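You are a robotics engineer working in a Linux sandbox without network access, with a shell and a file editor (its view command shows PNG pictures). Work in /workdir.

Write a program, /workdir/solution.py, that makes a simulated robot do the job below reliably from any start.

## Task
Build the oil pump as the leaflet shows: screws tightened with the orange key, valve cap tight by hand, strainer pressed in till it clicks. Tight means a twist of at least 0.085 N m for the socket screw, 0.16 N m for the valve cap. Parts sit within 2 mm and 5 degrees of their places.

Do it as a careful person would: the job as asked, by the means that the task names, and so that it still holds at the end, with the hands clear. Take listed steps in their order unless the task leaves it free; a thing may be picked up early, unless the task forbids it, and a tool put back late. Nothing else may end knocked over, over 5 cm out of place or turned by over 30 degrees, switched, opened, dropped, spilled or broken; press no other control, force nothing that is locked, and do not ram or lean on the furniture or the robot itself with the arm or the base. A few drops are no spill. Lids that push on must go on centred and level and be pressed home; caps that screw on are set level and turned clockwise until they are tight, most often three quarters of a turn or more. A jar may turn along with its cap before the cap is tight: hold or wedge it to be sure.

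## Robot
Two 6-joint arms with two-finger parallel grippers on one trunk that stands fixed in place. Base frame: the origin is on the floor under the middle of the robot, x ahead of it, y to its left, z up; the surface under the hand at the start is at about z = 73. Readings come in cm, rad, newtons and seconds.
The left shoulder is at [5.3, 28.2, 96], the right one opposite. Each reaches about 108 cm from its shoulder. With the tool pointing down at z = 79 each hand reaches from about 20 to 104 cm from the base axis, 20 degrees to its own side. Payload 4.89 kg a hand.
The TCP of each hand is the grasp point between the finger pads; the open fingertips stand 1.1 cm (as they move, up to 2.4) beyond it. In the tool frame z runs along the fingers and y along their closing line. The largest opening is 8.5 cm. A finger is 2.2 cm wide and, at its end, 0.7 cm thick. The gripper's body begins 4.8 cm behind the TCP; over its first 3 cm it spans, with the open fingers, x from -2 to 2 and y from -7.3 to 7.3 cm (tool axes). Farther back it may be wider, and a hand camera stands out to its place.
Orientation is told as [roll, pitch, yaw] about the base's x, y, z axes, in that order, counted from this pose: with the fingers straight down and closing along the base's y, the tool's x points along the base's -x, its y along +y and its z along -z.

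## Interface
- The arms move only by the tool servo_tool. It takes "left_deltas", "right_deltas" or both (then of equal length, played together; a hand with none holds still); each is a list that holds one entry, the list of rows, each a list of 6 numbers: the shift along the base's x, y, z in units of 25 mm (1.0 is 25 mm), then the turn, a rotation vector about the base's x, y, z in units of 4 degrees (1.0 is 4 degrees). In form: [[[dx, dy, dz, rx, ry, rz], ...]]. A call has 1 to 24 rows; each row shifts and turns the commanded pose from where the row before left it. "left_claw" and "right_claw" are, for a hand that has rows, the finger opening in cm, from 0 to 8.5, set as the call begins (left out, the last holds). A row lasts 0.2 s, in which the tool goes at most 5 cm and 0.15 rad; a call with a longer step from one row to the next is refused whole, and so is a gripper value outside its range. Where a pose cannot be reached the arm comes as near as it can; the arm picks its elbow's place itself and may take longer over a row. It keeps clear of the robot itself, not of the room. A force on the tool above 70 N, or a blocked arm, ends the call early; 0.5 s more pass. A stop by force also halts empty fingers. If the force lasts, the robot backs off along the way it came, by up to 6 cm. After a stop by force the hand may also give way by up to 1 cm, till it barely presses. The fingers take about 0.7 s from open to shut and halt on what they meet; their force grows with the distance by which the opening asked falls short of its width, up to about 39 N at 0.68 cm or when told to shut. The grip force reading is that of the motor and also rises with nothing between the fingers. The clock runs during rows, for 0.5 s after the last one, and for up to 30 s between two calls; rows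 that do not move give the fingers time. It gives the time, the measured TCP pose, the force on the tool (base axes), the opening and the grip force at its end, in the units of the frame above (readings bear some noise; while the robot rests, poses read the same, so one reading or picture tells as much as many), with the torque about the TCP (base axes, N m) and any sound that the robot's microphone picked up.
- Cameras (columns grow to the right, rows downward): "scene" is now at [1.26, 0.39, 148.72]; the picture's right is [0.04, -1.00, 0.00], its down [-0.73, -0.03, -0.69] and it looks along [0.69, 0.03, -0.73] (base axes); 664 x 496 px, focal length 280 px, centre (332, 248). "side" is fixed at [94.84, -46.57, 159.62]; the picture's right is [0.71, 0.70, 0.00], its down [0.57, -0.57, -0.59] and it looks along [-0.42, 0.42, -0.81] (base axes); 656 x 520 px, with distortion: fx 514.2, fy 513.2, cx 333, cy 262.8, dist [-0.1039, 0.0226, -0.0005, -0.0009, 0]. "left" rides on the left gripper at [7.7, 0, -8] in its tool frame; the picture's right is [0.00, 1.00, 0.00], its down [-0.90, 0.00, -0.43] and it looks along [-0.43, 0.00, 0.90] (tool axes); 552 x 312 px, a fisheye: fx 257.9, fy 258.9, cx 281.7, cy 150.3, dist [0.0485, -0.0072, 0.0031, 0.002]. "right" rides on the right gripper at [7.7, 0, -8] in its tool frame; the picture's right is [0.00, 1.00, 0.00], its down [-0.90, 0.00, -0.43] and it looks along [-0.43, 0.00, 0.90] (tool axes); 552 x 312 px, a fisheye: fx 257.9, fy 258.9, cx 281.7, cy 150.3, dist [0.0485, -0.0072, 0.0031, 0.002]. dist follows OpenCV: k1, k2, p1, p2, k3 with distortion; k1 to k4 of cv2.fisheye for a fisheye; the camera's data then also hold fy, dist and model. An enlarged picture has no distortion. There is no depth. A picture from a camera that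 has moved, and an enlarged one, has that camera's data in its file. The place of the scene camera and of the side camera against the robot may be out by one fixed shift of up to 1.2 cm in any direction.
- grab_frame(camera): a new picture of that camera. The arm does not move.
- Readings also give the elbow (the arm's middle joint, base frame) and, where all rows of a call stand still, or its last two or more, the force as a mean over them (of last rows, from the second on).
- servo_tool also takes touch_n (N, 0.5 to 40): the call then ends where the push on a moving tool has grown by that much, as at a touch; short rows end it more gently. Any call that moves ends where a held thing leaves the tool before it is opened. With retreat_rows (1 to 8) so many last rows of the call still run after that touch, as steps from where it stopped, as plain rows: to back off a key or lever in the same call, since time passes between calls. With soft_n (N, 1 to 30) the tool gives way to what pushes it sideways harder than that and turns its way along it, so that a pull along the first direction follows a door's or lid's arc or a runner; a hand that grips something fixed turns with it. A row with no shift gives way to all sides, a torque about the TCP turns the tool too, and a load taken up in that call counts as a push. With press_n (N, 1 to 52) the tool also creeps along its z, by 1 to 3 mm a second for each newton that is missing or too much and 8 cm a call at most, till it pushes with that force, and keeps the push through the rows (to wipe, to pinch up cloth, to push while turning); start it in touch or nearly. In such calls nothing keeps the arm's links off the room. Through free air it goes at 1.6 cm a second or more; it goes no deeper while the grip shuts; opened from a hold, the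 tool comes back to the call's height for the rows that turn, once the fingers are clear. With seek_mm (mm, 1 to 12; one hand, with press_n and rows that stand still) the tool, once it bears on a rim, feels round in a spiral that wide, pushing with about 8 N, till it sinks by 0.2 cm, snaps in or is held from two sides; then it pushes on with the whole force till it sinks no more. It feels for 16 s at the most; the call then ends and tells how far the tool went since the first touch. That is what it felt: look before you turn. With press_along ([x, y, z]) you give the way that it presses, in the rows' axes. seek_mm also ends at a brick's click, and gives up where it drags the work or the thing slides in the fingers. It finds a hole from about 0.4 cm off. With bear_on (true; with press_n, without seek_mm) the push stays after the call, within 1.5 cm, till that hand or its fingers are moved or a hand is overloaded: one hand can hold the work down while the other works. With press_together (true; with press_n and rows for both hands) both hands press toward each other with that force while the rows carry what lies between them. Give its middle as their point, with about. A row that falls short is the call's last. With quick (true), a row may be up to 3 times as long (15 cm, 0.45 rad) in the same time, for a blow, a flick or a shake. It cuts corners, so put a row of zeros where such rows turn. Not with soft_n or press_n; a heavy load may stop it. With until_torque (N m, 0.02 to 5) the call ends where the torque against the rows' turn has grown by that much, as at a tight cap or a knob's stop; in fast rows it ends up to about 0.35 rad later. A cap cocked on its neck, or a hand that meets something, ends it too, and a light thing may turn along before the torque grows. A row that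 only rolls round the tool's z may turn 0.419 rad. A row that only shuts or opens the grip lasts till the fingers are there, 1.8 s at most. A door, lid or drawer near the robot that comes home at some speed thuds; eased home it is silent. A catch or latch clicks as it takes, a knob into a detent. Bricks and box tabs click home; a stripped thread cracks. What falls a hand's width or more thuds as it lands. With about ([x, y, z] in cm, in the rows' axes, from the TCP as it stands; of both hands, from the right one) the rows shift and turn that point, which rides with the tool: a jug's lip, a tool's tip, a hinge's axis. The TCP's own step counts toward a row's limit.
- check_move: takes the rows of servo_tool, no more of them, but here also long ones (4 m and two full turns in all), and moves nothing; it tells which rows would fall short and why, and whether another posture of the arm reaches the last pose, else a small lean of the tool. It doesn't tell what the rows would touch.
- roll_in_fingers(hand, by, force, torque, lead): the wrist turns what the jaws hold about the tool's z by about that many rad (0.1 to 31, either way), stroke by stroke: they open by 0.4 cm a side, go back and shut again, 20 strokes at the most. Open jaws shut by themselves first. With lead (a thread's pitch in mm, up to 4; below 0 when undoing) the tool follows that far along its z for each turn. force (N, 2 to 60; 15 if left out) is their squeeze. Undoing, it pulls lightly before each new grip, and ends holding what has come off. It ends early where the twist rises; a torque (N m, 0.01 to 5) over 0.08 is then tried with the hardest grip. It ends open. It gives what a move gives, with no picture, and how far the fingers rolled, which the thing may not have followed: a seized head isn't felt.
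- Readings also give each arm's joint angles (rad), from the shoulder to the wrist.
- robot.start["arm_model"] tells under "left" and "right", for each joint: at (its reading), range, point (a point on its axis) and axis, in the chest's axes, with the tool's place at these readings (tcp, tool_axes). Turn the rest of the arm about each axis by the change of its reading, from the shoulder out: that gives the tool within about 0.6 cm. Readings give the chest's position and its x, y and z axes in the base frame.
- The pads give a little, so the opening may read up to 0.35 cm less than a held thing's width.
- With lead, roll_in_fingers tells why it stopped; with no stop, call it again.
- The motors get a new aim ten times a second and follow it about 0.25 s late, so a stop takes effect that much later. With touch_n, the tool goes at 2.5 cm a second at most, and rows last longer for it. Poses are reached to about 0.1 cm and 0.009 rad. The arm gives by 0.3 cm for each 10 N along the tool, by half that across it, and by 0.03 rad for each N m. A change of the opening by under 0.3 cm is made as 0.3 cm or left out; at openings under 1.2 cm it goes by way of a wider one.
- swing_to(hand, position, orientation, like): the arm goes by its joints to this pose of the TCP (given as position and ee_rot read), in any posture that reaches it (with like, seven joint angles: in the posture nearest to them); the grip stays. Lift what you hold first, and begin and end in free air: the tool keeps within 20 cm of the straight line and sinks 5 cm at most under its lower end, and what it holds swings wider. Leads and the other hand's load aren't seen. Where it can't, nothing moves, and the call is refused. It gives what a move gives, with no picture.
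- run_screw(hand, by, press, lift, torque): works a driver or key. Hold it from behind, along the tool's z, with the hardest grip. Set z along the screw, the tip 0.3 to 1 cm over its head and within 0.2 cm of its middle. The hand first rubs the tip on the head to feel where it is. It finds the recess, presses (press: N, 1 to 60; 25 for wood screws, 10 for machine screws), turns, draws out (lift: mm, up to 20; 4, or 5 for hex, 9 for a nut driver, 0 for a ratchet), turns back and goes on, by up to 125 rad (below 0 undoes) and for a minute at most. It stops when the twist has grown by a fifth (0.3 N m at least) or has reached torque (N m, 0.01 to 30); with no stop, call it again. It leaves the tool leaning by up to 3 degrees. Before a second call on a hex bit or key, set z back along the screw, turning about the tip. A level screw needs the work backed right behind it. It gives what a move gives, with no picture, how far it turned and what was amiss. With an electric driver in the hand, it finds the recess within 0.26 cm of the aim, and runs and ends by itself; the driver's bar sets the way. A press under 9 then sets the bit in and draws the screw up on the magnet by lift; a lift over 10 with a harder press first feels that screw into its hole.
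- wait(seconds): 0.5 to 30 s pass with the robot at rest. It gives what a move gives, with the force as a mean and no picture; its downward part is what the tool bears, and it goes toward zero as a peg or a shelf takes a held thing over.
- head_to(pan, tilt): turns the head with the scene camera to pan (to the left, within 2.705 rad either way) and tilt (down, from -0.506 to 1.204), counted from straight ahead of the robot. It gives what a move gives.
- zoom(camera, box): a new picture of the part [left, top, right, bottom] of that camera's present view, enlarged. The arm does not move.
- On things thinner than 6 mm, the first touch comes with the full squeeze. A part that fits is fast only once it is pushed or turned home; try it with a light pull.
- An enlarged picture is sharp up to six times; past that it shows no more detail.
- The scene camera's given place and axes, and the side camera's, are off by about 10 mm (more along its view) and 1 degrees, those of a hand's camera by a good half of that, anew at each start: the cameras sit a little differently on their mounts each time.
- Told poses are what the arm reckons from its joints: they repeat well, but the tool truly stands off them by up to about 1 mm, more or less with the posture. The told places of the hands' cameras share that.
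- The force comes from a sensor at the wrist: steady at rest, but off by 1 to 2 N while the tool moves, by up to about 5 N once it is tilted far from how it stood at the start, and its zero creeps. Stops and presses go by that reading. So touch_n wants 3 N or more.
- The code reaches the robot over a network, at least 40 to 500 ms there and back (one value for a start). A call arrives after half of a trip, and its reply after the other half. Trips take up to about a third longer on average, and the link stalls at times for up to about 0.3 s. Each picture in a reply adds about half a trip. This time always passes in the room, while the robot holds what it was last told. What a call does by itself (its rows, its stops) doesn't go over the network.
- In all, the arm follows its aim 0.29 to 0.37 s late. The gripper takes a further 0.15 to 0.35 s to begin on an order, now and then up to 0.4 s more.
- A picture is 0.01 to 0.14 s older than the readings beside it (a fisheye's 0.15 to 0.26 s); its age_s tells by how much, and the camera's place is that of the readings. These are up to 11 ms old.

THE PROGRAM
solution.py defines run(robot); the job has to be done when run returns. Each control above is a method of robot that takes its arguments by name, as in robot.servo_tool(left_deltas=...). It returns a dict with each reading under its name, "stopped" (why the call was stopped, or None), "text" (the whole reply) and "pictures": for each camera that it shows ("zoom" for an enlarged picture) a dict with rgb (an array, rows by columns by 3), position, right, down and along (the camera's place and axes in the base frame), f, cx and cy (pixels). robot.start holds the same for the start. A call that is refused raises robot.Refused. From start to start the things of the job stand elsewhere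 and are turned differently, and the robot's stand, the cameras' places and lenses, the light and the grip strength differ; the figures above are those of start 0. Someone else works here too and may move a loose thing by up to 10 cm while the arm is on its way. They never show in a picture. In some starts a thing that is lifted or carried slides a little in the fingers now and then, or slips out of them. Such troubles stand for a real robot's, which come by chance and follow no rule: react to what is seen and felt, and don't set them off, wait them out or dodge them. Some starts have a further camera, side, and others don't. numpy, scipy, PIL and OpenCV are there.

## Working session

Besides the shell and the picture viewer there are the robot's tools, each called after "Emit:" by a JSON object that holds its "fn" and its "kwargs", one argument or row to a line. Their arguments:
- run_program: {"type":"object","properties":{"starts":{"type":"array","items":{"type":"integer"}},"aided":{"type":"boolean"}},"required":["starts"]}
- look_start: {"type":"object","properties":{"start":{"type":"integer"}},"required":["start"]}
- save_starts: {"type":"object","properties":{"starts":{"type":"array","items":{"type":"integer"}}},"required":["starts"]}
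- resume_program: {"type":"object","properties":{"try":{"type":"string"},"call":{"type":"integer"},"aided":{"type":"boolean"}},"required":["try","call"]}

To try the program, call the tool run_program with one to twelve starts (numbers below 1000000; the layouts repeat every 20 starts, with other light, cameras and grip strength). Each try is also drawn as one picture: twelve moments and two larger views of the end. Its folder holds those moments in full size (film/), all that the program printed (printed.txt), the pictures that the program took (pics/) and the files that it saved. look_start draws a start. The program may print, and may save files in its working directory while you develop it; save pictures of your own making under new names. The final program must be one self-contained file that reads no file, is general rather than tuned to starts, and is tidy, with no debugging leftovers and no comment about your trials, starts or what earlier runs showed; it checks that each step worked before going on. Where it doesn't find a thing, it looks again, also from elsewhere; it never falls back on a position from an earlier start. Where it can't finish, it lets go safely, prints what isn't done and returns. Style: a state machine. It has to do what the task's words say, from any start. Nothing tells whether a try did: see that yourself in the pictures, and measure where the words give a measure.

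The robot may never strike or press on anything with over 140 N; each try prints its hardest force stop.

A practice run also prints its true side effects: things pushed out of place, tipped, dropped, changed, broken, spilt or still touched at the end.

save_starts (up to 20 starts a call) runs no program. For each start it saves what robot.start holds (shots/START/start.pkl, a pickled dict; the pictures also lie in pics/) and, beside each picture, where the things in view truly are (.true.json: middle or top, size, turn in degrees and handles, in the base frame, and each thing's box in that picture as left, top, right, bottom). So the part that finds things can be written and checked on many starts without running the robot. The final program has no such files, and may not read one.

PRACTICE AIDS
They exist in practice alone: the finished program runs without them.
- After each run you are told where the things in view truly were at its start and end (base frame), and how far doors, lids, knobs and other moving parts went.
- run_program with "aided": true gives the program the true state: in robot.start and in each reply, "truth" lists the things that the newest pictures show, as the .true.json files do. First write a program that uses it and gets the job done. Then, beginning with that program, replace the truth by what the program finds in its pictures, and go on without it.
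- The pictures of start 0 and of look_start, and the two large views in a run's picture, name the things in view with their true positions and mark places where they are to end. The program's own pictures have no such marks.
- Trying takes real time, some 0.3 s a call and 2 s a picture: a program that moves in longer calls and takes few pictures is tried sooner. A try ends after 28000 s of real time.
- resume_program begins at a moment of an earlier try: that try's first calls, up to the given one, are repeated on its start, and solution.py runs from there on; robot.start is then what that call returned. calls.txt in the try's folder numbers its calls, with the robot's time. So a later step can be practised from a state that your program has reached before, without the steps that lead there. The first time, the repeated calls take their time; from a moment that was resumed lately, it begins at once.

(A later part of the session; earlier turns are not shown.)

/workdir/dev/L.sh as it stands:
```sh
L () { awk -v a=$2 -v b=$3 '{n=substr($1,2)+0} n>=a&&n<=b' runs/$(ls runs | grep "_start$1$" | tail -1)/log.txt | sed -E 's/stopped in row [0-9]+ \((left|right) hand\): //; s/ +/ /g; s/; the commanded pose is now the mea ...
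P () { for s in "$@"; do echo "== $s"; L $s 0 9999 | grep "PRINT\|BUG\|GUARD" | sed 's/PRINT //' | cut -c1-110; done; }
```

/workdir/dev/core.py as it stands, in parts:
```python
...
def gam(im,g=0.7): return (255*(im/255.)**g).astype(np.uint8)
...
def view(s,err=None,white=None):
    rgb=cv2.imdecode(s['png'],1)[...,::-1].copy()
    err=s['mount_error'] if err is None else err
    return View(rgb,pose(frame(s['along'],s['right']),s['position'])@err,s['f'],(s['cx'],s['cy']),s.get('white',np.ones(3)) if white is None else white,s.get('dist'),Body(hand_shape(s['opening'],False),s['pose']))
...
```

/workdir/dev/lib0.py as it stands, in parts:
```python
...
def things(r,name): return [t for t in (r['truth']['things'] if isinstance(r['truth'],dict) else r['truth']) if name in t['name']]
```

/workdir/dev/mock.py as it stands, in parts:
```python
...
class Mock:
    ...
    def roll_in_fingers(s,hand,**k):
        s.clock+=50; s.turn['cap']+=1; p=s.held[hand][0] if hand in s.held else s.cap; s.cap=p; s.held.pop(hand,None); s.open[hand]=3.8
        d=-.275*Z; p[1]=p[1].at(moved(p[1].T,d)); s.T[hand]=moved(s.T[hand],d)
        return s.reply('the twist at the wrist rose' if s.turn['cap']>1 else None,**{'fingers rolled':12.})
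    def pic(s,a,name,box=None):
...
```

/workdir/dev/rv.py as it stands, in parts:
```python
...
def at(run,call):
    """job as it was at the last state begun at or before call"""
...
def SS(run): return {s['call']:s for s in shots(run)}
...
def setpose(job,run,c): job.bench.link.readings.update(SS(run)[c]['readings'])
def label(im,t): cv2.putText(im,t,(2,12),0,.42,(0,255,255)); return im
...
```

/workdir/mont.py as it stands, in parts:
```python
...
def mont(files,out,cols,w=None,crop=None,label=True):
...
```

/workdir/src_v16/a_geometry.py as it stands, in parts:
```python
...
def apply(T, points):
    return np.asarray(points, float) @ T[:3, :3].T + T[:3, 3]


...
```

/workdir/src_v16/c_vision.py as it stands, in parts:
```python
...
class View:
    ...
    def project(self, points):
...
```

```bash
cd /workdir; . dev/L.sh; for d in runs/015_* runs/016_*; do echo -n "$(basename $d): "; awk '/## short gear/{p=1} /## pin 1/{p=0} p' $d/log.txt | grep "sinks\|seek_mm\|PRINT" | sed -E 's/.*seek_mm.*/S/; s/.*PRINT.*/|/; s/.*sinks.* +(-?[0-9.]+) *\]$/\1/' | tr '\n' ' '; echo; done; for s in 20 41 42 46 27 29 32 33 36 77; do echo "== $s"; W=400 L $s 0 9999 | grep "< run_s\|< roll\|snap\|click" | sed -E 's/^\[([0-9]+) [0-9]+\] < (run_s|roll_|servo) . (\{[^}]*\})? *\[[^,]*,[^,]*, ([0-9.]+)\] \[[^]]*\]/\1 z\4/; s/the bit has found no recess/NOREC/; s/the twist at the wrist/twist/' | cut -c1-90 | tr '\n' ';'; echo; done
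```

```text
015_start23: 0.04 
015_start24: 1.46 1.61 1.58 1.56 S -0.02 
015_start25: 0. 
015_start28: 0.07 
015_start30: | -0. 
015_start31: 1.76 1.81 1.79 1.54 S 1. | 1.82 1.83 1.8 1.7 S 0.18 
015_start34: 1.58 1.67 1.63 1.61 S 0.92 | 1.72 1.7 1.72 1.72 S 0.03 
015_start35: 1.54 1.57 1.6 1.5 S -0.1 
015_start38: 1.61 1.72 1.66 1.57 S 0.95 | 1.52 0.03 
015_start39: 1.54 1.52 0.06 
016_start20: 1.57 1.65 1.66 1.68 S 1.45 1.55 1.34 1.46 S 0.87 | 0.84 | 0.86 | | | 0.86 | 0.84 | 0.82 | 1.44 1.57 1.64 1.45 S -0.04 
016_start27: 1.44 1.42 0.96 | 0.84 | | 0.85 | 0.84 | 0.94 | 1.48 1.49 1.48 1.34 S -0.12 
016_start29: 1.78 2.12 2.38 2.38 S 1.83 1.84 1.84 1.84 S 1.55 | 1.51 1.51 1.5 1.5 S 0.8 
016_start32: 1.59 1.61 1.46 1.59 S 1.34 1.37 1.49 1.45 S 0.87 | 1.45 1.6 1.62 1.41 S 0.89 | 1.41 1.72 1.5 1.48 S 0.06 
016_start33: 1.43 1.58 1.63 1.07 | -0.04 
016_start36: 1.44 1.65 1.56 0.03 
016_start41: 0.08 
016_start42: 0.03 
016_start46: 1.39 1.61 1.54 0.04 
016_start77: 0.1 
== 20
721 z89.49 turned: 7.871;730 z89.28 turned: 14.765;739 z88.51 turned: 7.418 / stopped: the twist has grown;748 z89.71 turned: 12.671;767 z90.66 turned: 0.0 / stopped: NOREC;829 z89.51 turned: 7.697;838 z88.72 turned: 5.986 / stopped: the twist has grown;847 z89.7 turned: 7.697;856 z89.47 turned: 14.731;865 z88.7 turned: 7.662 / stopped: the twist has grown;1045 z82.26 fingers rolled: 16.005;1046 z82.08 fingers rolled: 8.971 / stopped: twist rose to the torque asked for;1077 z82.27 heard: snap;
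== 41
504 z89.37 turned: 14.486;513 z89.16 turned: 14.678;522 z88.49 turned: 2.531 / stopped: the twist has grown;531 z89.46 turned: 7.679;540 z89.22 turned: 13.945;549 z88.44 turned: 6.964 / stopped: the twist has grown;558 z89.37 turned: 7.662;567 z89.22 turned: 13.98;576 z88.87 turned: 0.0 / stopped: NOREC;594 z88.44 turned: 5.079 / stopped: the twist has grown;762 z82.22 fingers rolled: 16.005;763 z82.06 fingers rolled: 8.796 / stopped: twist rose to the torque asked for;793 z82.2 heard: snap;
== 42
449 z89.54 turned: 1.92;466 z89.37 turned: 14.853;475 z89.21 turned: 6.44;484 z88.51 turned: 5.236 / stopped: the twist has grown;493 z89.46 turned: 7.854;502 z89.32 turned: 7.697;511 z88.49 turned: 12.793 / stopped: the twist has grown;520 z89.44 turned: 7.662;529 z89.29 turned: 14.696;538 z88.49 turned: 7.487 / stopped: the twist has grown;636 z82.17 fingers rolled: 16.005;637 z82.06 fingers rolled: 9.058 / stopped: twist rose to the torque asked for;666 z82.33 heard: snap;
== 46
421 z89.43 turned: 7.854;440 z89.28 turned: 14.748;449 z88.54 turned: 7.173 / stopped: the twist has grown;458 z89.54 turned: 7.679;487 z89.39 turned: 10.507;516 z88.55 turned: 11.589 / stopped: the twist has grown;545 z89.48 turned: 14.731;574 z89.26 turned: 14.748;603 z88.52 turned: 2.74 / stopped: the twist has grown;701 z82.08 fingers rolled: 16.005;702 z81.9 fingers rolled: 8.762 / stopped: twist rose to the torque asked for;826 z82.4 heard: snap;
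== 27
597 z89.36 turned: 14.731;626 z89.08 turned: 15.045;635 z88.43 turned: 1.99 / stopped: the twist has grown;644 z89.29 turned: 14.87;653 z89.13 turned: 14.713;662 z88.44 turned: 2.758 / stopped: the twist has grown;671 z89.4 turned: 7.854;680 z89.11 turned: 14.696;689 z88.44 turned: 7.191 / stopped: the twist has grown;794 z82.11 fingers rolled: 16.005;795 z82.02 fingers rolled: 8.098 / stopped: twist rose to the torque asked for;840 z82.3 heard: snap;
== 29
490 z89.84 turned: 0.0 / stopped: NOREC;507 z90.11 turned: 0.89;524 z90.56 turned: 3.875;543 z89.88 turned: 0.0 / stopped: NOREC;561 z90.03 turned: 7.173;570 z89.24 turned: 5.76 / stopped: the twist has grown;579 z90.8 turned: 6.65;643 z89.27 turned: 7.871;652 z88.39 turned: 11.729 / stopped: the twist has grown;661 z89.79 turned: 0.0 / stopped: NOREC;688 z89.89 turned: 7.697;697 z90.0 turned: 9.32;767 z88.99 turned: 0.0 / stopped: NOREC;795 z90.23 turned: 6.685;824 z89.24 turned: 0.332 / stopped: the twist has grown;921 z82.19 fingers rolled: 16.005;922 z82.02 fingers rolled: 8.971 / stopped: twist rose to the torque asked for;951 z82.19 heard: snap;
== 32
551 z89.47 turned: 14.731;560 z89.26 turned: 10.507;569 z88.55 turned: 6.056 / stopped: the twist has grown;578 z89.51 turned: 7.854;587 z89.21 turned: 12.985;596 z88.51 turned: 5.794 / stopped: the twist has grown;605 z89.44 turned: 10.507;614 z89.34 turned: 6.632;623 z88.5 turned: 12.915 / stopped: the twist has grown;779 z82.29 fingers rolled: 16.005;780 z82.13 fingers rolled: 8.447 / stopped: twist rose to the torque asked for;810 z82.32 heard: snap;
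== 33
465 z89.39 turned: 10.507;474 z89.19 turned: 14.731;483 z89.14 turned: 2.094;492 z88.45 turned: 2.356 / stopped: the twist has grown;511 z89.77 turned: 7.697;520 z89.58 turned: 14.765;529 z88.8 turned: 7.226 / stopped: the twist has grown;548 z90.07 turned: 0.0 / stopped: NOREC;616 z89.44 turned: 2.286;625 z89.22 turned: 0.0 / stopped: NOREC;642 z89.32 turned: 7.871;651 z89.25 turned: 6.475;660 z88.9 turned: 4.328 / stopped: the twist has grown;678 z88.91 turned: 0.052 / stopped: the twist has grown;775 z82.17 fingers rolled: 16.005;776 z82.02 fingers rolled: 8.954 / stopped: twist rose to the torque asked for;805 z82.17 heard: snap;
== 36
441 z89.34 turned: 14.067;450 z89.09 turned: 13.858;459 z88.44 turned: 3.875 / stopped: the twist has grown;488 z89.38 turned: 10.14;510 z89.16 turned: 14.765;519 z88.44 turned: 6.981 / stopped: the twist has grown;528 z89.32 turned: 14.556;537 z89.05 turned: 14.765;546 z88.43 turned: 2.374 / stopped: the twist has grown;654 z82.29 fingers rolled: 16.005;655 z82.2 fingers rolled: 8.971 / stopped: twist rose to the torque asked for;695 z82.33 heard: snap;
== 77
448 z89.41 turned: 14.573;457 z89.43 turned: 14.748;466 z88.7 turned: 0.559 / stopped: the twist has grown;475 z89.66 turned: 7.871;494 z89.38 turned: 0.0 / stopped: NOREC;512 z89.36 turned: 14.748;521 z88.68 turned: 4.503 / stopped: the twist has grown;530 z89.17 turned: 0.0 / stopped: NOREC;548 z89.56 turned: 14.923;557 z89.3 turned: 14.923;566 z88.67 turned: 0.82 / stopped: the twist has grown;663 z82.24 fingers rolled: 16.005;664 z82.08 fingers rolled: 8.447 / stopped: twist rose to the torque asked for;712 z82.37 heard: snap;
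```

```bash
cd /workdir; . dev/L.sh; r(){ awk -v n="$2" '/^--- /{p=($2==n)} p' runs/016_start$1/replies.txt | grep -v "^left_\|chest\|head pan\|elbow\|joint" | cut -c1-220; }; r 29 824; r 33 660; r 33 678; r 36 546; W=130 L 29 470 580 | grep -v "RECOVER\|look_at_base"
```

```text
--- 824 screw 3 tight FIT run_screw {'hand': 'right', 'by': 45, 'press': 10, 'lift': 5, 'torque': 0.16} 
 clock: 2192.7
right_position: [55.17, -0.87, 89.24]
right_ee_rot: [-0.026, 0.038, -0.494]
right_wrist_force: [-0.2, 0.4, 0.4]
right_moment: [-0.08, 0.03, 0.01]
right_width: 1.59
right_finger_force: 26.7
turned: 0.332
stopped: the twist has grown
--- 660 screw 3 tight FIT run_screw {'hand': 'right', 'by': 45, 'press': 10, 'lift': 5, 'torque': 0.16} 
 clock: 1797.1
right_position: [50.95, -3.72, 88.9]
right_ee_rot: [0.009, 0.007, -1.569]
right_wrist_force: [0.6, 0.1, 0.8]
right_moment: [0.0, 0.0, -0.03]
right_width: 1.6
right_finger_force: 30.1
turned: 4.328
stopped: the twist has grown
--- 678 screw 3 tight FIT run_screw {'hand': 'right', 'by': 45, 'press': 10, 'lift': 5, 'torque': 0.16} 
 clock: 1833.7
right_position: [50.96, -3.73, 88.91]
right_ee_rot: [0.0, 0.002, 0.309]
right_wrist_force: [0.1, 0.5, 1.7]
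right_moment: [-0.08, 0.06, -0.01]
right_width: 1.6
right_finger_force: 30.0
turned: 0.052
stopped: the twist has grown
--- 546 screw 3 tight FIT run_screw {'hand': 'right', 'by': 45, 'press': 10, 'lift': 5, 'torque': 0.16} 
 clock: 1334.4
right_position: [61.38, 11.43, 88.43]
right_ee_rot: [-0.002, 0.002, 1.721]
right_wrist_force: [0.1, 0.7, 0.9]
right_moment: [-0.13, -0.03, 0.04]
right_width: 1.56
right_finger_force: 38.6
turned: 2.374
stopped: the twist has grown
[472 863] look_at_load 0.01 [0. 0. 0.] 0deg
[475 866] look_at_load inf [0. 0. 0.] 0deg
[475 866] ## screw 1 tight MEASURE r cpu 109
[479 872] watcher sees base [ 0.21 -0.29]
[482 877] sight_load 1.01 [0.06 0.01 0.04] 0deg
[482 877] measure [-0.11 0. 9.78] [-0. -0. -1.]
[482 877] ## screw 1 tight OFFER r cpu 112
[485 881] look_at_load 0.03 [0. 0. 0.] 0deg
[488 884] look_at_load 0.02 [0. 0. 0.] 0deg
[489 885] ## screw 1 tight FIT r cpu 113
[490 936] < run_s r [57.22, 3.97, 89.84] [-0.1, -0.8, 4.6] turned: 0.0 / stopped: the bit has found no recess
[491 938] PRINT screw 1 tight: the screw did not turn on: the bit has found no recess
[492 940] ## screw 1 tight MEASURE r cpu 113
[496 948] watcher sees base [ 0.21 -0.29]
[499 952] sight_load 0.93 [0.05 0.01 0.61] 0deg
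[499 952] measure [-0.06 0.01 10.39] [-0.01 -0. -1. ]
[499 952] ## screw 1 tight OFFER r cpu 115
[502 957] look_at_load 0.03 [0. 0. 0.] 0deg
[505 959] look_at_load 0.03 [0. 0. 0.] 0deg
[506 961] ## screw 1 tight FIT r cpu 116
[507 1020] < run_s r [57.41, 3.77, 90.11] [0.3, 0.4, -0.7] turned: 0.89
[508 1022] PRINT screw 1 tight: the screw did not turn on: too slow
[509 1024] ## screw 1 tight MEASURE r cpu 116
[513 1033] watcher sees base [ 0.23 -0.33]
[516 1038] sight_load 1.01 [-0. 0. -0.06] 0deg
[516 1038] measure [-0.06 0.01 10.34] [-0.01 -0. -1. ]
[516 1038] ## screw 1 tight OFFER r cpu 119
[519 1042] look_at_load 0.03 [0. 0. 0.] 0deg
[522 1045] look_at_load 0.02 [0. 0. 0.] 0deg
[523 1046] ## screw 1 tight FIT r cpu 119
[524 1110] < run_s r [57.22, 3.66, 90.56] [0.5, -0.1, -1.1] turned: 3.875
[525 1112] ## screw 1 tight OFFER r cpu 120
[528 1118] look_at_load inf [0. 0. 0.] 0deg
[528 1118] ## screw 1 tight MEASURE r cpu 120
[532 1124] watcher sees base [ 0.21 -0.28]
[535 1128] sight_load 0.93 [0.09 0.01 0.29] 0deg
[535 1128] measure [ 0.03 0.03 10.63] [-0.02 -0.01 -1. ]
[535 1128] ## screw 1 tight OFFER r cpu 123
[538 1133] look_at_load 0.02 [0. 0. 0.] 0deg
[541 1135] look_at_load 0.05 [0. 0. 0.] 0deg
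[542 1137] ## screw 1 tight FIT r cpu 123
[543 1200] < run_s r [56.98, 4.17, 89.88] [0.6, -0.3, 0.4] turned: 0.0 / stopped: the bit has found no recess
[544 1202] PRINT screw 1 tight: the screw did not turn on: the bit has found no recess
[546 1206] ## screw 1 tight MEASURE r cpu 123
[550 1211] watcher sees base [ 0.21 -0.31]
[553 1216] sight_load 1.00 [-0.04 0.01 0.02] 0deg
[553 1216] measure [-0.01 0.04 10.65] [-0.02 -0.01 -1. ]
[553 1216] ## screw 1 tight OFFER r cpu 126
[556 1220] look_at_load 0.02 [0. 0. 0.] 0deg
[559 1223] look_at_load 0.02 [0. 0. 0.] 0deg
[560 1224] ## screw 1 tight FIT r cpu 127
[561 1278] < run_s r [57.36, 3.78, 90.03] [0.5, -0.1, -0.8] turned: 7.173
[562 1280] ## screw 1 tight OFFER r cpu 127
[565 1285] look_at_load 0.03 [0. 0. 0.] 0deg
[568 1288] look_at_load 0.05 [0. 0. 0.] 0deg
[569 1290] ## screw 1 tight FIT r cpu 127
[570 1332] < run_s r [57.44, 3.85, 89.24] [0.2, 0.1, 0.7] turned: 5.76 / stopped: the twist has grown
[571 1334] ## screw 2 tight OFFER r cpu 127
[574 1338] look_at_load 0.03 [0. 0. 0.] 0deg
[577 1340] look_at_load 0.03 [0. 0. 0.] 0deg
[578 1342] ## screw 2 tight FIT r cpu 128
[579 1402] < run_s r [49.76, 1.87, 90.8] [0.0, -0.3, -0.7] turned: 6.65
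[580 1404] ## screw 2 tight OFFER r cpu 128
```

```bash
cd /workdir/dev; export OMP_NUM_THREADS=1 OPENBLAS_NUM_THREADS=1; sed -n 25,40p core.py | cut -c1-200; grep -n "def \|^class " ../src/c_vision.py; cat > t64.py <<'E'
from rv import *
ims=[]
for run in ('016_start20','016_start27','016_start32','016_start29'):
    S=SS(run); cs=[c for c in S if S[c]['tag']=='short gear OFFER'][2:4]
    j=at(run,cs[0]); b=j.bench; arm=j.arm
    for c in cs:
        setpose(j,run,c); v=view(S[c])
        for body,z in ((b.things['long gear'],2.5),(arm.held,1.8)):
            if c==cs[0] and body is not b.things['long gear']: continue
            p=apply(body.T,z*Z); u=v.project(p); h=int(2.6*v.f/np.linalg.norm(p-v.eye))
            im=cv2.getRectSubPix(gam(v.rgb[...,::-1]),(2*h,2*h),tuple(map(float,u)))
            ims.append(label(cv2.resize(im,(300,300),interpolation=cv2.INTER_CUBIC),f'{run[4:]} {c} {h}'))
mont(ims,'/workdir/v/a.png',3)
E
python3 t64.py
```

```text
        n=size or 250; k=n/(2*h)
        im=cv2.warpAffine(im,np.array([[k,0,n/2-k*u[0]],[0,k,n/2-k*u[1]]]),(n,n),flags=cv2.INTER_AREA if k<1 else cv2.INTER_CUBIC)
    return im
def tpose(t):
    return pose(rot(np.radians(t['yaw'])*Z),np.array(t['centre'])-[0,0,t['size'][2]/2])
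12:class View:
15:    def __init__(self, rgb, T, f, centre, white, fisheye=None, hand=None):
21:    def eye(self):
25:    def tones(self):
31:    def likeness(self, stuff):
51:    def silhouette(self, bodies):
63:    def corrected(self, error):
69:    def relative_to(self, T):
74:    def project(self, points):
84:    def within(self, pixels, border=2):
88:    def shows(self, points, blockers=()):
96:    def sample(self, image, pixels):
100:    def outline(self, body, blockers=()):
106:    def edge_offsets(self, points, tangents, reach):
133:def robust_step(jacobian, offsets, weights, tolerance, stiffness, pull):
142:def reaches(first, last=0.05):
147:def fit(body, views, slack, blockers=(), give=(1, 1, 1, 0.5, 0.5, 0.5), axes=np.eye(3), about=None):
177:def calibrate(pump, views, slack, blockers=()):
```

View /workdir/v/a.png

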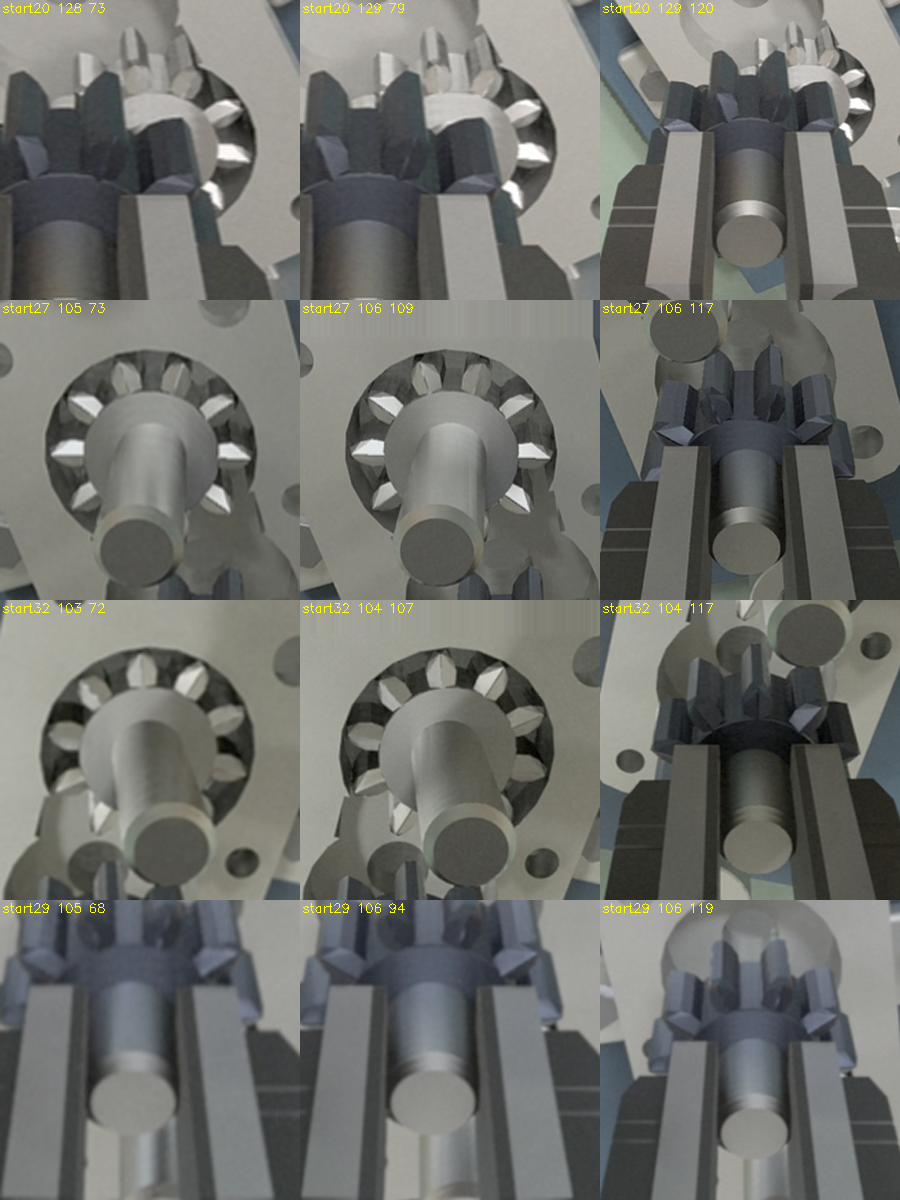

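```bash
cd /workdir; . dev/L.sh; for t in "long gear:short gear" "pin 1:pin 2" "pin 2:cover" "cover:screw 1" "screw 1:screw 2" "screw 2:screw 3" "screw 3:screw 1 tight" "plunger:spring" "spring:valve cap" "valve cap:strainer" "strainer:XXX"; do a="${t%%:*}"; b="${t##*:}"; echo -n "$a: "; for d in runs/015_* runs/016_*; do awk -v a="## $a [A-Z]" -v b="## $b [A-Z]" '$0~a{p=1} $0~b{p=0} p' $d/log.txt | grep "sinks\|seek_mm\|PRINT" | grep -v "pump is built" | sed -E 's/.*seek_mm.*/S/; s/.*PRINT.*/|/; s/.*sinks True.*/+/; s/.*sinks.* +(-?[0-9.]+) *\]$/\1/' | tr '\n' ' ' | sed 's/ $//'; echo -n ", "; done; echo; done; cat src/c_vision.py | sed -n 10,200p
```

```text
long gear: +, +, +, +, +, | 1.67 1.67 1.68 +, +, +, +, | +, +, +, +, +, +, +, +, +, +, +, 
pin 1: +, +, +, +, +, | +, +, +, +, +, | | +, +, +, +, +, +, +, +, +, +, 
pin 2: +, +, +, +, +, +, 1.06 S +, +, +, +, +, +, +, +, +, +, +, +, +, +, 
cover: +, | | +, | +, +, +, +, +, +, | +, +, 1.91 S +, +, +, +, +, +, | +, +, +, +, 
screw 1: +, +, +, | +, | +, +, +, +, +, +, +, +, +, +, +, +, | +, | +, +, +, 
screw 2: | | | | | | | | | | | | | +, +, | | | | +, +, | +, | +, +, | +, | | | +, +, +, +, +, +, +, +, +, +, +, +, 
screw 3: |, | +, +, | +, +, +, 0.89 S +, | | | +, +, | 0.95 S +, +, +, +, 0.83 S +, 0.98 S |, +, 1.04 S +, +, +, +, 
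plunger: , | +, +, +, +, +, +, , +, +, +, +, +, +, +, +, +, +, +, +, 
spring: , 0.76 S +, +, +, +, +, +, , +, +, +, +, +, +, +, +, +, +, +, +, 
valve cap: , +, | +, +, +, +, +, , +, +, +, +, +, +, +, +, +, +, +, +, 
strainer: , | +, +, +, | 0.62 S 0.62 S + | +, +, +, , +, +, +, +, +, +, +, +, +, +, +, +, 


class View:
    """A picture with the pose and lens of its camera; hand is the gripper that may block it."""

    def __init__(self, rgb, T, f, centre, white, fisheye=None, hand=None):
        self.rgb, self.T, self.f, self.centre = rgb, T, f, np.asarray(centre, float)
        self.white, self.fisheye, self.hand = white, fisheye, hand
        self._tones, self._stuffs = None, None

    @property
    def eye(self):
        return self.T[:3, 3]

    @property
    def tones(self):
        """The picture, smoothed, with the shadows lifted."""
        if self._tones is None:
            self._tones = cv2.GaussianBlur(np.sqrt((self.rgb + np.float32(4)) / np.float32(259)), (0, 0), 0.9)
        return self._tones

    def likeness(self, stuff):
        """For each pixel, how likely it shows this stuff."""
        if self._stuffs is None:
            logs = np.log((cv2.GaussianBlur(self.rgb.astype(np.float32), (0, 0), 0.9) + 3) / np.float32(self.white))
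            red, green, blue = cv2.split(logs)
            odds = {name: (1 + (((red - green - u) / du) ** 2 + ((blue - green - v) / dv) ** 2) / 6) ** -4 / (du * dv) ** 0.5
                    for name, (u, v, du, dv) in HUES.items()}
            total = sum(odds.values())
            share = {name: value / total for name, value in odds.items()}
            share['wood'] += share.pop('shade')
            around = ndimage.percentile_filter(cv2.resize(green, (32, 32), interpolation=cv2.INTER_AREA), 60, 13)
            lighter = green - cv2.resize(around, green.shape[::-1])
            dark, bright = np.clip((-lighter - 0.35) / 0.4, 0, 1), np.clip((lighter - 0.25) / 0.3, 0, 1)
            share['black'] = dark * (share['steel'] + share['blue'] + 0.4 * (share['mat'] + share['wood']))
            share['paper'] = share['steel'] * (green > -0.1)
            share['steel'] *= 1 - 0.6 * dark - 0.6 * bright
            share['grey'] = np.minimum(share['steel'] + share['black'], 1)
            self._stuffs = {name: (255 * value).astype(np.uint8) for name, value in share.items()}
        return self._stuffs[stuff] / np.float32(255)

    def silhouette(self, bodies):
        """A mask of the pixels that the bodies cover."""
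        mask = np.zeros(self.rgb.shape[:2], np.uint8)
        for body in bodies:
            for solid in body.shape.solids:
                points = apply(body.T, solid.surface(0.3 * np.linalg.norm(solid.high - solid.low)))
                points = points[apply(inv(self.T), points)[:, 2] > 1]
                if len(points) > 2:
                    corners = np.clip(self.project(points), -4000, 4000).round().astype(np.int32)
                    cv2.fillConvexPoly(mask, cv2.convexHull(corners), 1)
        return mask

    def corrected(self, error):
        """The same picture, with its camera moved by error in the camera's own frame."""
        view = copy.copy(self)
        view.T = self.T @ error
        return view

    def relative_to(self, T):
        """The same picture, with its camera told in the frame T."""
        hand = self.hand and self.hand.at(inv(T) @ self.hand.T)
        return View(self.rgb, inv(T) @ self.T, self.f, self.centre, self.white, self.fisheye, hand)

    def project(self, points):
        c = apply(inv(self.T), points)
        if self.fisheye is None:
            flat = c[..., :2] / np.maximum(c[..., 2:], 1e-3)
        else:
            off = np.maximum(np.hypot(c[..., 0], c[..., 1]), 1e-9)
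            a = np.arctan2(off, c[..., 2])
            flat = c[..., :2] * (a * np.polyval([*self.fisheye[::-1], 1], a * a) / off)[..., None]
        return flat * self.f + self.centre - 0.5

    def within(self, pixels, border=2):
        height, width = self.rgb.shape[:2]
        return ((pixels >= border) & (pixels < (width - 1 - border, height - 1 - border))).all(-1)

    def shows(self, points, blockers=()):
        """Which points lie in the picture with nothing in front of them."""
        seen = self.within(self.project(points))
        for body in [*blockers, *filter(None, [self.hand])]:
            if seen.any():
                seen[seen] = ~body.hides(points[seen], self.eye, 0.03)
        return seen

    def sample(self, image, pixels):
        pixels = np.clip(pixels, -9, 9999).astype(np.float32)
        return cv2.remap(image, pixels[..., 0], pixels[..., 1], cv2.INTER_LINEAR, borderMode=cv2.BORDER_REPLICATE)

    def outline(self, body, blockers=()):
        """The body's visible edge points and tangents, in its own frame."""
        points, tangents = body.shape.outline(apply(inv(body.T), self.eye))
        seen = self.shows(apply(body.T, points), blockers)
        return points[seen], tangents[seen]

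    def edge_offsets(self, points, tangents, reach):
        """For edge points of a model: how far (cm) the nearest edge of the picture lies across each.

        Returns the offsets, a weight for each, and the directions in space that they are measured along.
        """
        rays = points - self.eye
        across = unit(np.cross(tangents, rays))
        pixels = self.project(points)
        along = unit(self.project(points + 0.01 * tangents) - pixels)
        normal = along[:, ::-1] * (1, -1)
        scale = ((self.project(points + 0.01 * across) - pixels) * normal).sum(1) / 0.01
        span = int(np.clip(reach * np.median(np.abs(scale)), 2.5, 60)) + 3
        steps = np.arange(-span, span + 1)
        line = pixels[:, None] + normal[:, None] * steps[:, None]
        before, on, after = (self.sample(self.tones, line + k * along[:, None]) for k in (-1.5, 0, 1.5))
        mean = (before + on + after) / 3
        slope = np.linalg.norm(mean[:, 2:] - mean[:, :-2], axis=2) / 2
        sideways = np.linalg.norm(after - before, axis=2)[:, 2:-2] / 3
        left, mid, right = slope[:, :-2], slope[:, 1:-1], slope[:, 2:]
        quality = (mid >= left) * (mid > right) * (sideways < 0.7 * mid) * mid ** 2 / (mid ** 2 + 0.011 ** 2)
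        best = (quality * (1 + 8 * mid) * np.exp(-(steps[2:-2] / (span - 2)) ** 2 * 1.5)).argmax(1)
        left, mid, right, quality = (a[np.arange(len(best)), best] for a in (left, mid, right, quality))
        found = steps[2:-2][best] + np.clip(0.5 * (left - right) / np.minimum(left - 2 * mid + right, -1e-9), -0.5, 0.5)
        usable = self.within(pixels) & (np.abs(scale) > 1e-3)
        return found / np.where(usable, scale, 1), quality * usable, across


def robust_step(jacobian, offsets, weights, tolerance, stiffness, pull):
    """The least-squares step that heeds only the offsets that agree, held back by a spring."""
    step = np.zeros(jacobian.shape[1])
    for width in (2.0, 1.4, 1.0):
        w = weights / (1 + ((offsets - jacobian @ step) / (width * tolerance)) ** 2) ** 2 / (3 * tolerance) ** 2
        step = np.linalg.solve((jacobian.T * w) @ jacobian + stiffness, (jacobian.T * w) @ offsets + pull)
    return step


def reaches(first, last=0.05):
    """Search widths that narrow from the first to the last."""
    return [*np.geomspace(first, last, int(np.log(max(first / last, 1)) / np.log(1.4)) + 2), last]


def fit(body, views, slack, blockers=(), give=(1, 1, 1, 0.5, 0.5, 0.5), axes=np.eye(3), about=None):
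    """Moves a body till its edges lie on those of the pictures; returns it and the share of edges that agree.

    slack is how far it may be off. give tells, for shifts along and turns about the axes, how far the
    given pose is in doubt.
    """
    about = body.shape.middle if about is None else about
    T, total, outlines = body.T, np.zeros(6), []
    stiffness = np.diag(np.asarray(give, float) ** -2)
    finest = max(0.04, 2.2 * min(np.linalg.norm(v.eye - body.middle) / v.f for v in views))
    agree = 0.0
    for index, reach in enumerate(reaches(max(slack, finest), finest)):
        if index % 3 == 0:
            outlines = [(view, *view.outline(body.at(T), blockers)) for view in views]
        centre, rows = apply(T, about), []
        for view, points, tangents in outlines:
            if len(points):
                points = apply(T, points)
                offsets, weights, across = view.edge_offsets(points, tangents @ T[:3, :3].T, reach)
                rows.append((np.hstack([across @ axes, np.cross(points - centre, across) @ axes]), offsets, weights))
        if not rows:
            return body, 0.0
        jacobian, offsets, weights = joined(rows)
        step = robust_step(jacobian, offsets, weights, 0.4 * reach, stiffness, -stiffness @ total)
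        total += step
        T = moved(turned(T, axes @ step[3:], centre), axes @ step[:3])
        agree = float(np.mean(weights * np.exp(-((offsets - jacobian @ step) / (0.7 * reach)) ** 2)))
    return body.at(T), agree


def calibrate(pump, views, slack, blockers=()):
    """Finds the pump's pose together with the error of the camera's mount; returns both and the agreement."""
    T, error, total = pump.T, np.eye(4), np.zeros(10)
    stiffness = np.diag(np.array([1, 1, 0.15, 0.1, 0.5, 0.5, 0.5, 0.015, 0.015, 0.015]) ** -2.0)
    told, views = views, [view.corrected(error) for view in views]
    outlines = [view.outline(pump, blockers) for view in views]
    for reach in reaches(slack, 0.07) + [0.07] * 2:
        rows = []
        for view, (points, tangents) in zip(views, outlines):
            if not len(points):
                return pump, np.eye(4), 0.0
            points = apply(T, points)
            offsets, weights, across = view.edge_offsets(points, tangents @ T[:3, :3].T, reach)
            rows.append((np.hstack([across, np.cross(points - T[:3, 3], across)[:, 2:], -across @ view.T[:3, :3],
                                    -np.cross(points - view.eye, across) @ view.T[:3, :3]]), offsets, weights))
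        jacobian, offsets, weights = joined(rows)
        step = robust_step(jacobian, offsets, weights, 0.4 * reach, stiffness, -stiffness @ total)
        total += step
        T = moved(turned(T, step[3] * Z, T[:3, 3]), step[:3])
        error = error @ pose(rot(step[7:]), step[4:7])
        for view, first in zip(views, told):
            view.T = first.T @ error
    return pump.at(T), error, float(np.mean(weights * np.exp(-((offsets - jacobian @ step) / 0.05) ** 2)))
```

```bash
cd /workdir; . dev/L.sh; W=130 L 20 866 960 | grep -v "RECOVER\|spot"; echo; W=130 L 46 455 520 | grep -v "RECOVER\|look_at_base"
```

```text
[866 1974] ## key back in its post OFFER r cpu 172
[868 1979] look_at_base True [-0.03 -0.05]
[869 1979] look_at_load 0.02 [0. 0. 0.] 0deg
[871 1982] look_at_base True [0.02 0.03]
[872 1982] look_at_load 0.01 [0. 0. 0.] 0deg
[873 1984] ## key back in its post FIT r cpu 172
[875 1994] < servo r {'touch_n': 4} [75.06, -34.09, 84.51] [1.4, -0.1, 0.4] touch
[876 1996] < servo r {'touch_n': 4} [75.06, -34.09, 84.51] [1.3, -0.3, 0.4] touch
[876 1996] sinks False [0.01 0.02 0.39]
[877 2013] < servo r {'press_n': 8, 'seek_mm': 3} [75.19, -34.26, 84.47] [0.4, 3.5, 6.0] 
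[878 2014] < servo r {'touch_n': 4} [75.16, -34.41, 84.49] [0.8, 1.0, 0.1] touch
[879 2016] < servo r {'touch_n': 4} [75.19, -34.37, 84.47] [1.5, 1.0, 0.2] touch
[879 2016] sinks False [0.28 0.15 0.35]
[880 2033] < servo r {'press_n': 8, 'seek_mm': 3} [75.41, -34.25, 84.44] [-3.7, 1.1, 8.0] 
[881 2035] < servo r {'touch_n': 4} [75.46, -34.35, 84.43] [-0.3, 1.1, 1.0] touch
[882 2036] < servo r {'touch_n': 4} [75.48, -34.32, 84.43] [0.6, 0.3, 0.1] touch
[882 2036] sinks True [0.2 0.42 0.31]
[884 2040] ## key back in its post CHECK cpu 172
[885 2040] look_at_base False [0. 0.]
[886 2040] inspect 1 0.55 [-0.01 0.04 1.62]
[893 2050] inspect 3 0.72 [-0.02 -0.04 0.31]
[893 2050] PRINT key back in its post: the part is not at its place
[894 2052] ## key back in its post FIND cpu 173
[900 2058] examine key 23 1.27 [ 75.52 -34.17 79. ] ax[-0. 0. 1.] 0
[900 2058] ## key back in its post PICK cpu 175
[900 2058] choose_grip right TOP w 1.60 open 2.80 lean 0 worth 0.00
[906 2071] close_on right 1.55 T [-0.05 -0. 9.85] [ 0. 0. -1.]
[907 2074] ## key back in its post OFFER r cpu 175
[909 2075] look_at_base True [ 0.34 -0.25]
[910 2075] look_at_load 0.02 [0. 0. 0.] 0deg
[912 2078] look_at_base True [0.02 0.03]
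[913 2078] look_at_load 0.01 [0. 0. 0.] 0deg
[914 2080] ## key back in its post FIT r cpu 175
[916 2091] < servo r {'touch_n': 4} [75.44, -34.14, 83.77] [1.1, -0.1, 0.1] touch
[917 2093] < servo r {'touch_n': 4} [75.44, -34.14, 83.77] [1.2, -0.3, 0.0] touch
[917 2093] sinks True [0.01 0.04 0.02]
[919 2096] ## key back in its post CHECK cpu 175
[920 2096] look_at_base False [0. 0.]
[921 2096] inspect 1 1.24 [-0.04 -0.03 -0.28]
[921 2096] ## plunger FIND cpu 175
[928 2110] examine plunger 13 0.36 [86.5 54.93 74.09] ax[ 0.96 0.15 -0.25] 620
[946 2134] examine plunger 25 0.34 [87.75 59.3 73.87] ax[ 0.96 0.09 -0.27] 876
[952 2143] examine plunger 26 0.38 [86.54 54.25 74.73] ax[ 1. 0.04 -0.07] 600

[456 926] look_at_load 0.03 [0. 0. 0.] 0deg
[457 928] ## screw 2 tight FIT r cpu 108
[458 989] < run_s r [59.59, 9.02, 89.54] [0.7, -0.3, -1.5] turned: 7.679
[459 991] ## screw 2 tight OFFER r cpu 108
[462 996] look_at_load inf [0. 0. 0.] 0deg
[462 996] ## screw 2 tight MEASURE r cpu 108
[466 1002] watcher sees base [-0.05 0.01]
[469 1006] sight_load 1.03 [-0.06 0. 0. ] 0deg
[469 1006] measure [ 0.09 -0.02 9.97] [-0.01 0. -1. ]
[469 1006] ## screw 2 tight OFFER r cpu 111
[472 1010] look_at_load inf [0. 0. 0.] 0deg
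[472 1010] ## screw 2 tight MEASURE r cpu 111
[476 1016] watcher sees base [-0.02 -0.06]
[479 1020] sight_load 1.06 [ 0.06 -0. 0.01] 0deg
[479 1020] measure [ 0.15 -0.02 9.98] [-0.01 0. -1. ]
[479 1020] ## screw 2 tight OFFER r cpu 114
[482 1024] look_at_load inf [0. 0. 0.] 0deg
[485 1027] look_at_load inf [0. 0. 0.] 0deg
[486 1028] ## screw 2 tight FIT r cpu 114
[487 1076] < run_s r [59.53, 9.03, 89.39] [1.0, -0.4, -1.3] turned: 10.507
[488 1078] ## screw 2 tight OFFER r cpu 114
[491 1084] look_at_load inf [0. 0. 0.] 0deg
[491 1084] ## screw 2 tight MEASURE r cpu 115
[495 1090] watcher sees base [-0.01 -0.04]
[498 1094] sight_load 1.04 [-0.02 -0. -0.01] 0deg
[498 1094] measure [ 0.12 -0.02 9.97] [-0. 0. -1.]
[498 1094] ## screw 2 tight OFFER r cpu 117
[501 1098] look_at_load inf [0. 0. 0.] 0deg
[501 1098] ## screw 2 tight MEASURE r cpu 118
[505 1104] watcher sees base [-0.07 -0.02]
[508 1108] sight_load 1.01 [-0.03 0. 0.02] 0deg
[508 1108] measure [ 0.09 -0.02 9.99] [-0. 0. -1.]
[508 1108] ## screw 2 tight OFFER r cpu 120
[511 1112] look_at_load inf [0. 0. 0.] 0deg
[514 1114] look_at_load inf [0. 0. 0.] 0deg
[515 1116] ## screw 2 tight FIT r cpu 121
[516 1168] < run_s r [59.52, 9.05, 88.55] [0.6, 1.1, 0.3] turned: 11.589 / stopped: the twist has grown
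[517 1169] ## screw 3 tight OFFER r cpu 121
[520 1173] look_at_load inf [0. 0. 0.] 0deg
[520 1173] ## screw 3 tight MEASURE r cpu 121
```

```bash
cd /workdir; . dev/L.sh; W=230 L 20 40 62 | grep "spot\|stock"; W=130 L 20 921 1000 | grep -v "RECOVER"; for d in runs/016_*; do echo "$(basename $d) $(grep -c 'examine' $d/log.txt) examines; $(grep examine $d/log.txt | awk '{for(i=1;i<=NF;i++) if($i ~ /^[0-9]+$/){printf "%s%s:%s ", $4, "", $(i+1); break}}')"; tail -1 $d/log.txt; done
```

```text
[54 67] spot cover ['1.26']
[54 67] spot pin ['1.05', '0.95', '0.53', '0.52', '0.52', '0.51']
[54 67] spot screw ['0.91', '0.91', '0.86', '0.86', '0.69', '0.60']
[54 67] take_stock cover 2[ 76.3 -18.1 75. ] pin 3[ 84.4 -20.9 74.2] screw 4[ 67.3 -34.1 74.4] screw 5[ 59.9 -38.4 74.3] pin 6[ 57.6 -22.1 74.2] screw 7[ 57.2 -28.3 73.4]
[54 67] spot long gear ['0.82', '0.65', '0.52']
[54 67] spot short gear ['0.91']
[54 67] spot cap ['1.10']
[54 67] spot strainer ['0.92']
[54 67] spot plunger ['0.66', '0.64', '0.62', '0.61', '0.58']
[54 67] spot spring ['1.25']
[54 67] take_stock cap 8[79.3 18.6 75.2] strainer 9[77.2 35.5 75.9] short gear 10[68.5 40.8 74.6] long gear 11[62.6 21.3 77.1] spring 12[80.1 14.2 75.5] plunger 13[86.5 53.7 75. ]
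[921 2096] inspect 1 1.24 [-0.04 -0.03 -0.28]
[921 2096] ## plunger FIND cpu 175
[928 2110] examine plunger 13 0.36 [86.5 54.93 74.09] ax[ 0.96 0.15 -0.25] 620
[940 2116] spot plunger ['0.60', '0.51', '0.49', '0.49', '0.47', '0.44']
[946 2134] examine plunger 25 0.34 [87.75 59.3 73.87] ax[ 0.96 0.09 -0.27] 876
[952 2143] examine plunger 26 0.38 [86.54 54.25 74.73] ax[ 1. 0.04 -0.07] 600
[964 2150] spot plunger ['0.80', '0.69', '0.58', '0.58', '0.56', '0.55']
[970 2163] examine plunger 27 0.73 [82.02 23.65 76.1 ] ax[0. 0. 1.] 1
[970 2163] ## plunger PICK cpu 193
[970 2163] choose_grip left TOP w 0.60 open 1.80 lean 0 worth 0.00
[976 2174] close_on left 0.61 T [-0.04 -0. 5.77] [ 0. 0. -1.]
[977 2176] ## plunger OFFER l cpu 194
[979 2179] look_at_base True [ 0.06 -0.18]
[980 2179] look_at_load 0.07 [-0.06 0.03 -0.01] 0deg
[982 2182] look_at_base True [-0.02 -0.01]
[983 2182] look_at_load 0.05 [-0.02 -0.05 0. ] 0deg
[984 2184] ## plunger FIT l cpu 195
[986 2193] < servo l {'touch_n': 4} [67.07, 4.84, 81.56] [1.6, -0.5, 2.4] touch
[987 2195] < servo l {'touch_n': 4} [67.06, 4.84, 81.56] [1.6, -0.5, 2.2] touch
[987 2195] sinks True [-0.03 -0.03 0.09]
[989 2198] ## plunger CHECK cpu 195
[990 2198] look_at_base True [ 0.01 -0.02]
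[991 2198] inspect 1 0.80 [-0. -0. -0.06]
[991 2198] ## spring FIND cpu 195
[998 2207] examine spring 12 1.15 [80.1 14.32 75.5 ] ax[0. 0. 1.] 1
[998 2207] ## spring PICK cpu 196
[998 2207] choose_grip left TOP w 1.06 open 2.26 lean 0 worth 0.00
016_start20 27 examines; long:0.86 short:0.80 short:1.06 short:0.98 short:0.92 short:0.94 short:1.02 short:1.01 short:0.93 pin:0.89 pin:1.03 pin:0.98 pin:1.09 cover:1.24 screw:1.03 screw:0.90 screw:0.93 key:1.25 key:1.22 key:1.27 plunger:0.36 plunger:0.34 plunger:0.38 plunger:0.73 spring:1.15 cap:0.92 strainer:0.96 
[1082 2443] peak MB 267 cpu 202.76 wall 2878.31
016_start27 21 examines; long:0.93 short:0.92 short:0.96 short:None short:0.59 short:0.95 short:0.92 short:0.91 short:0.96 pin:1.14 pin:1.15 cover:1.22 screw:0.84 screw:0.93 screw:0.80 screw:0.85 key:1.17 plunger:0.80 spring:1.13 cap:0.91 strainer:0.73 
[845 1881] peak MB 267 cpu 156.28 wall 2422.27
016_start29 18 examines; long:0.73 short:0.79 pin:0.85 pin:0.81 cover:0.99 screw:0.63 screw:None screw:0.65 screw:0.77 screw:0.69 screw:0.71 key:0.90 key:0.91 key:0.91 plunger:0.66 spring:1.12 cap:0.88 strainer:0.88 
[956 2510] peak MB 267 cpu 183.03 wall 3336.35
016_start32 19 examines; long:0.95 short:0.82 short:0.86 short:0.83 pin:0.86 pin:0.81 cover:1.00 screw:0.72 screw:0.81 screw:0.69 screw:0.77 screw:0.83 key:0.98 plunger:0.75 spring:0.80 spring:0.86 cap:0.90 cap:0.85 strainer:1.06 
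[815 1912] peak MB 268 cpu 142.56 wall 2479.65
016_start33 15 examines; long:0.92 short:0.98 short:1.07 pin:1.15 pin:1.07 cover:1.28 screw:0.88 screw:0.90 screw:0.93 key:1.14 key:1.16 plunger:0.79 spring:1.22 cap:0.95 strainer:1.15 
[810 2152] peak MB 268 cpu 152.39 wall 2823.29
016_start36 15 examines; long:0.81 short:0.87 pin:1.12 pin:1.02 cover:1.12 screw:0.90 screw:0.79 screw:0.90 screw:None screw:0.90 key:1.17 plunger:0.83 spring:1.25 cap:0.97 strainer:0.99 
[700 1671] peak MB 268 cpu 151.44 wall 2245.24
016_start41 19 examines; long:0.72 short:0.82 pin:1.18 pin:1.10 cover:1.25 cover:1.28 screw:0.94 screw:0.78 screw:0.98 screw:1.03 screw:0.81 key:1.25 plunger:0.37 plunger:0.48 plunger:0.32 plunger:0.67 spring:1.13 cap:0.89 strainer:0.78 
[798 1964] peak MB 268 cpu 191.01 wall 2581.27
016_start42 16 examines; long:0.86 short:0.94 pin:1.05 pin:1.10 cover:1.26 screw:0.97 screw:0.86 screw:0.94 screw:0.89 screw:0.93 screw:0.98 key:1.17 plunger:0.76 spring:1.21 cap:0.95 strainer:1.10 
[671 1790] peak MB 268 cpu 121.21 wall 2356.59
016_start46 20 examines; long:0.90 short:0.90 pin:0.90 pin:0.94 cover:1.23 screw:0.97 screw:0.73 screw:0.89 screw:0.90 key:1.06 plunger:0.75 spring:1.26 cap:0.96 strainer:0.41 strainer:None strainer:0.40 strainer:0.34 strainer:0.35 strainer:0.38 strainer:0.73 
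[831 1878] peak MB 268 cpu 184.34 wall 2486.90
016_start77 14 examines; long:0.92 short:0.82 pin:1.08 pin:0.93 cover:1.26 screw:0.91 screw:0.93 screw:0.88 screw:0.96 key:1.14 plunger:0.81 spring:1.25 cap:0.92 strainer:0.71 
[717 2096] peak MB 269 cpu 145.89 wall 2582.07
```

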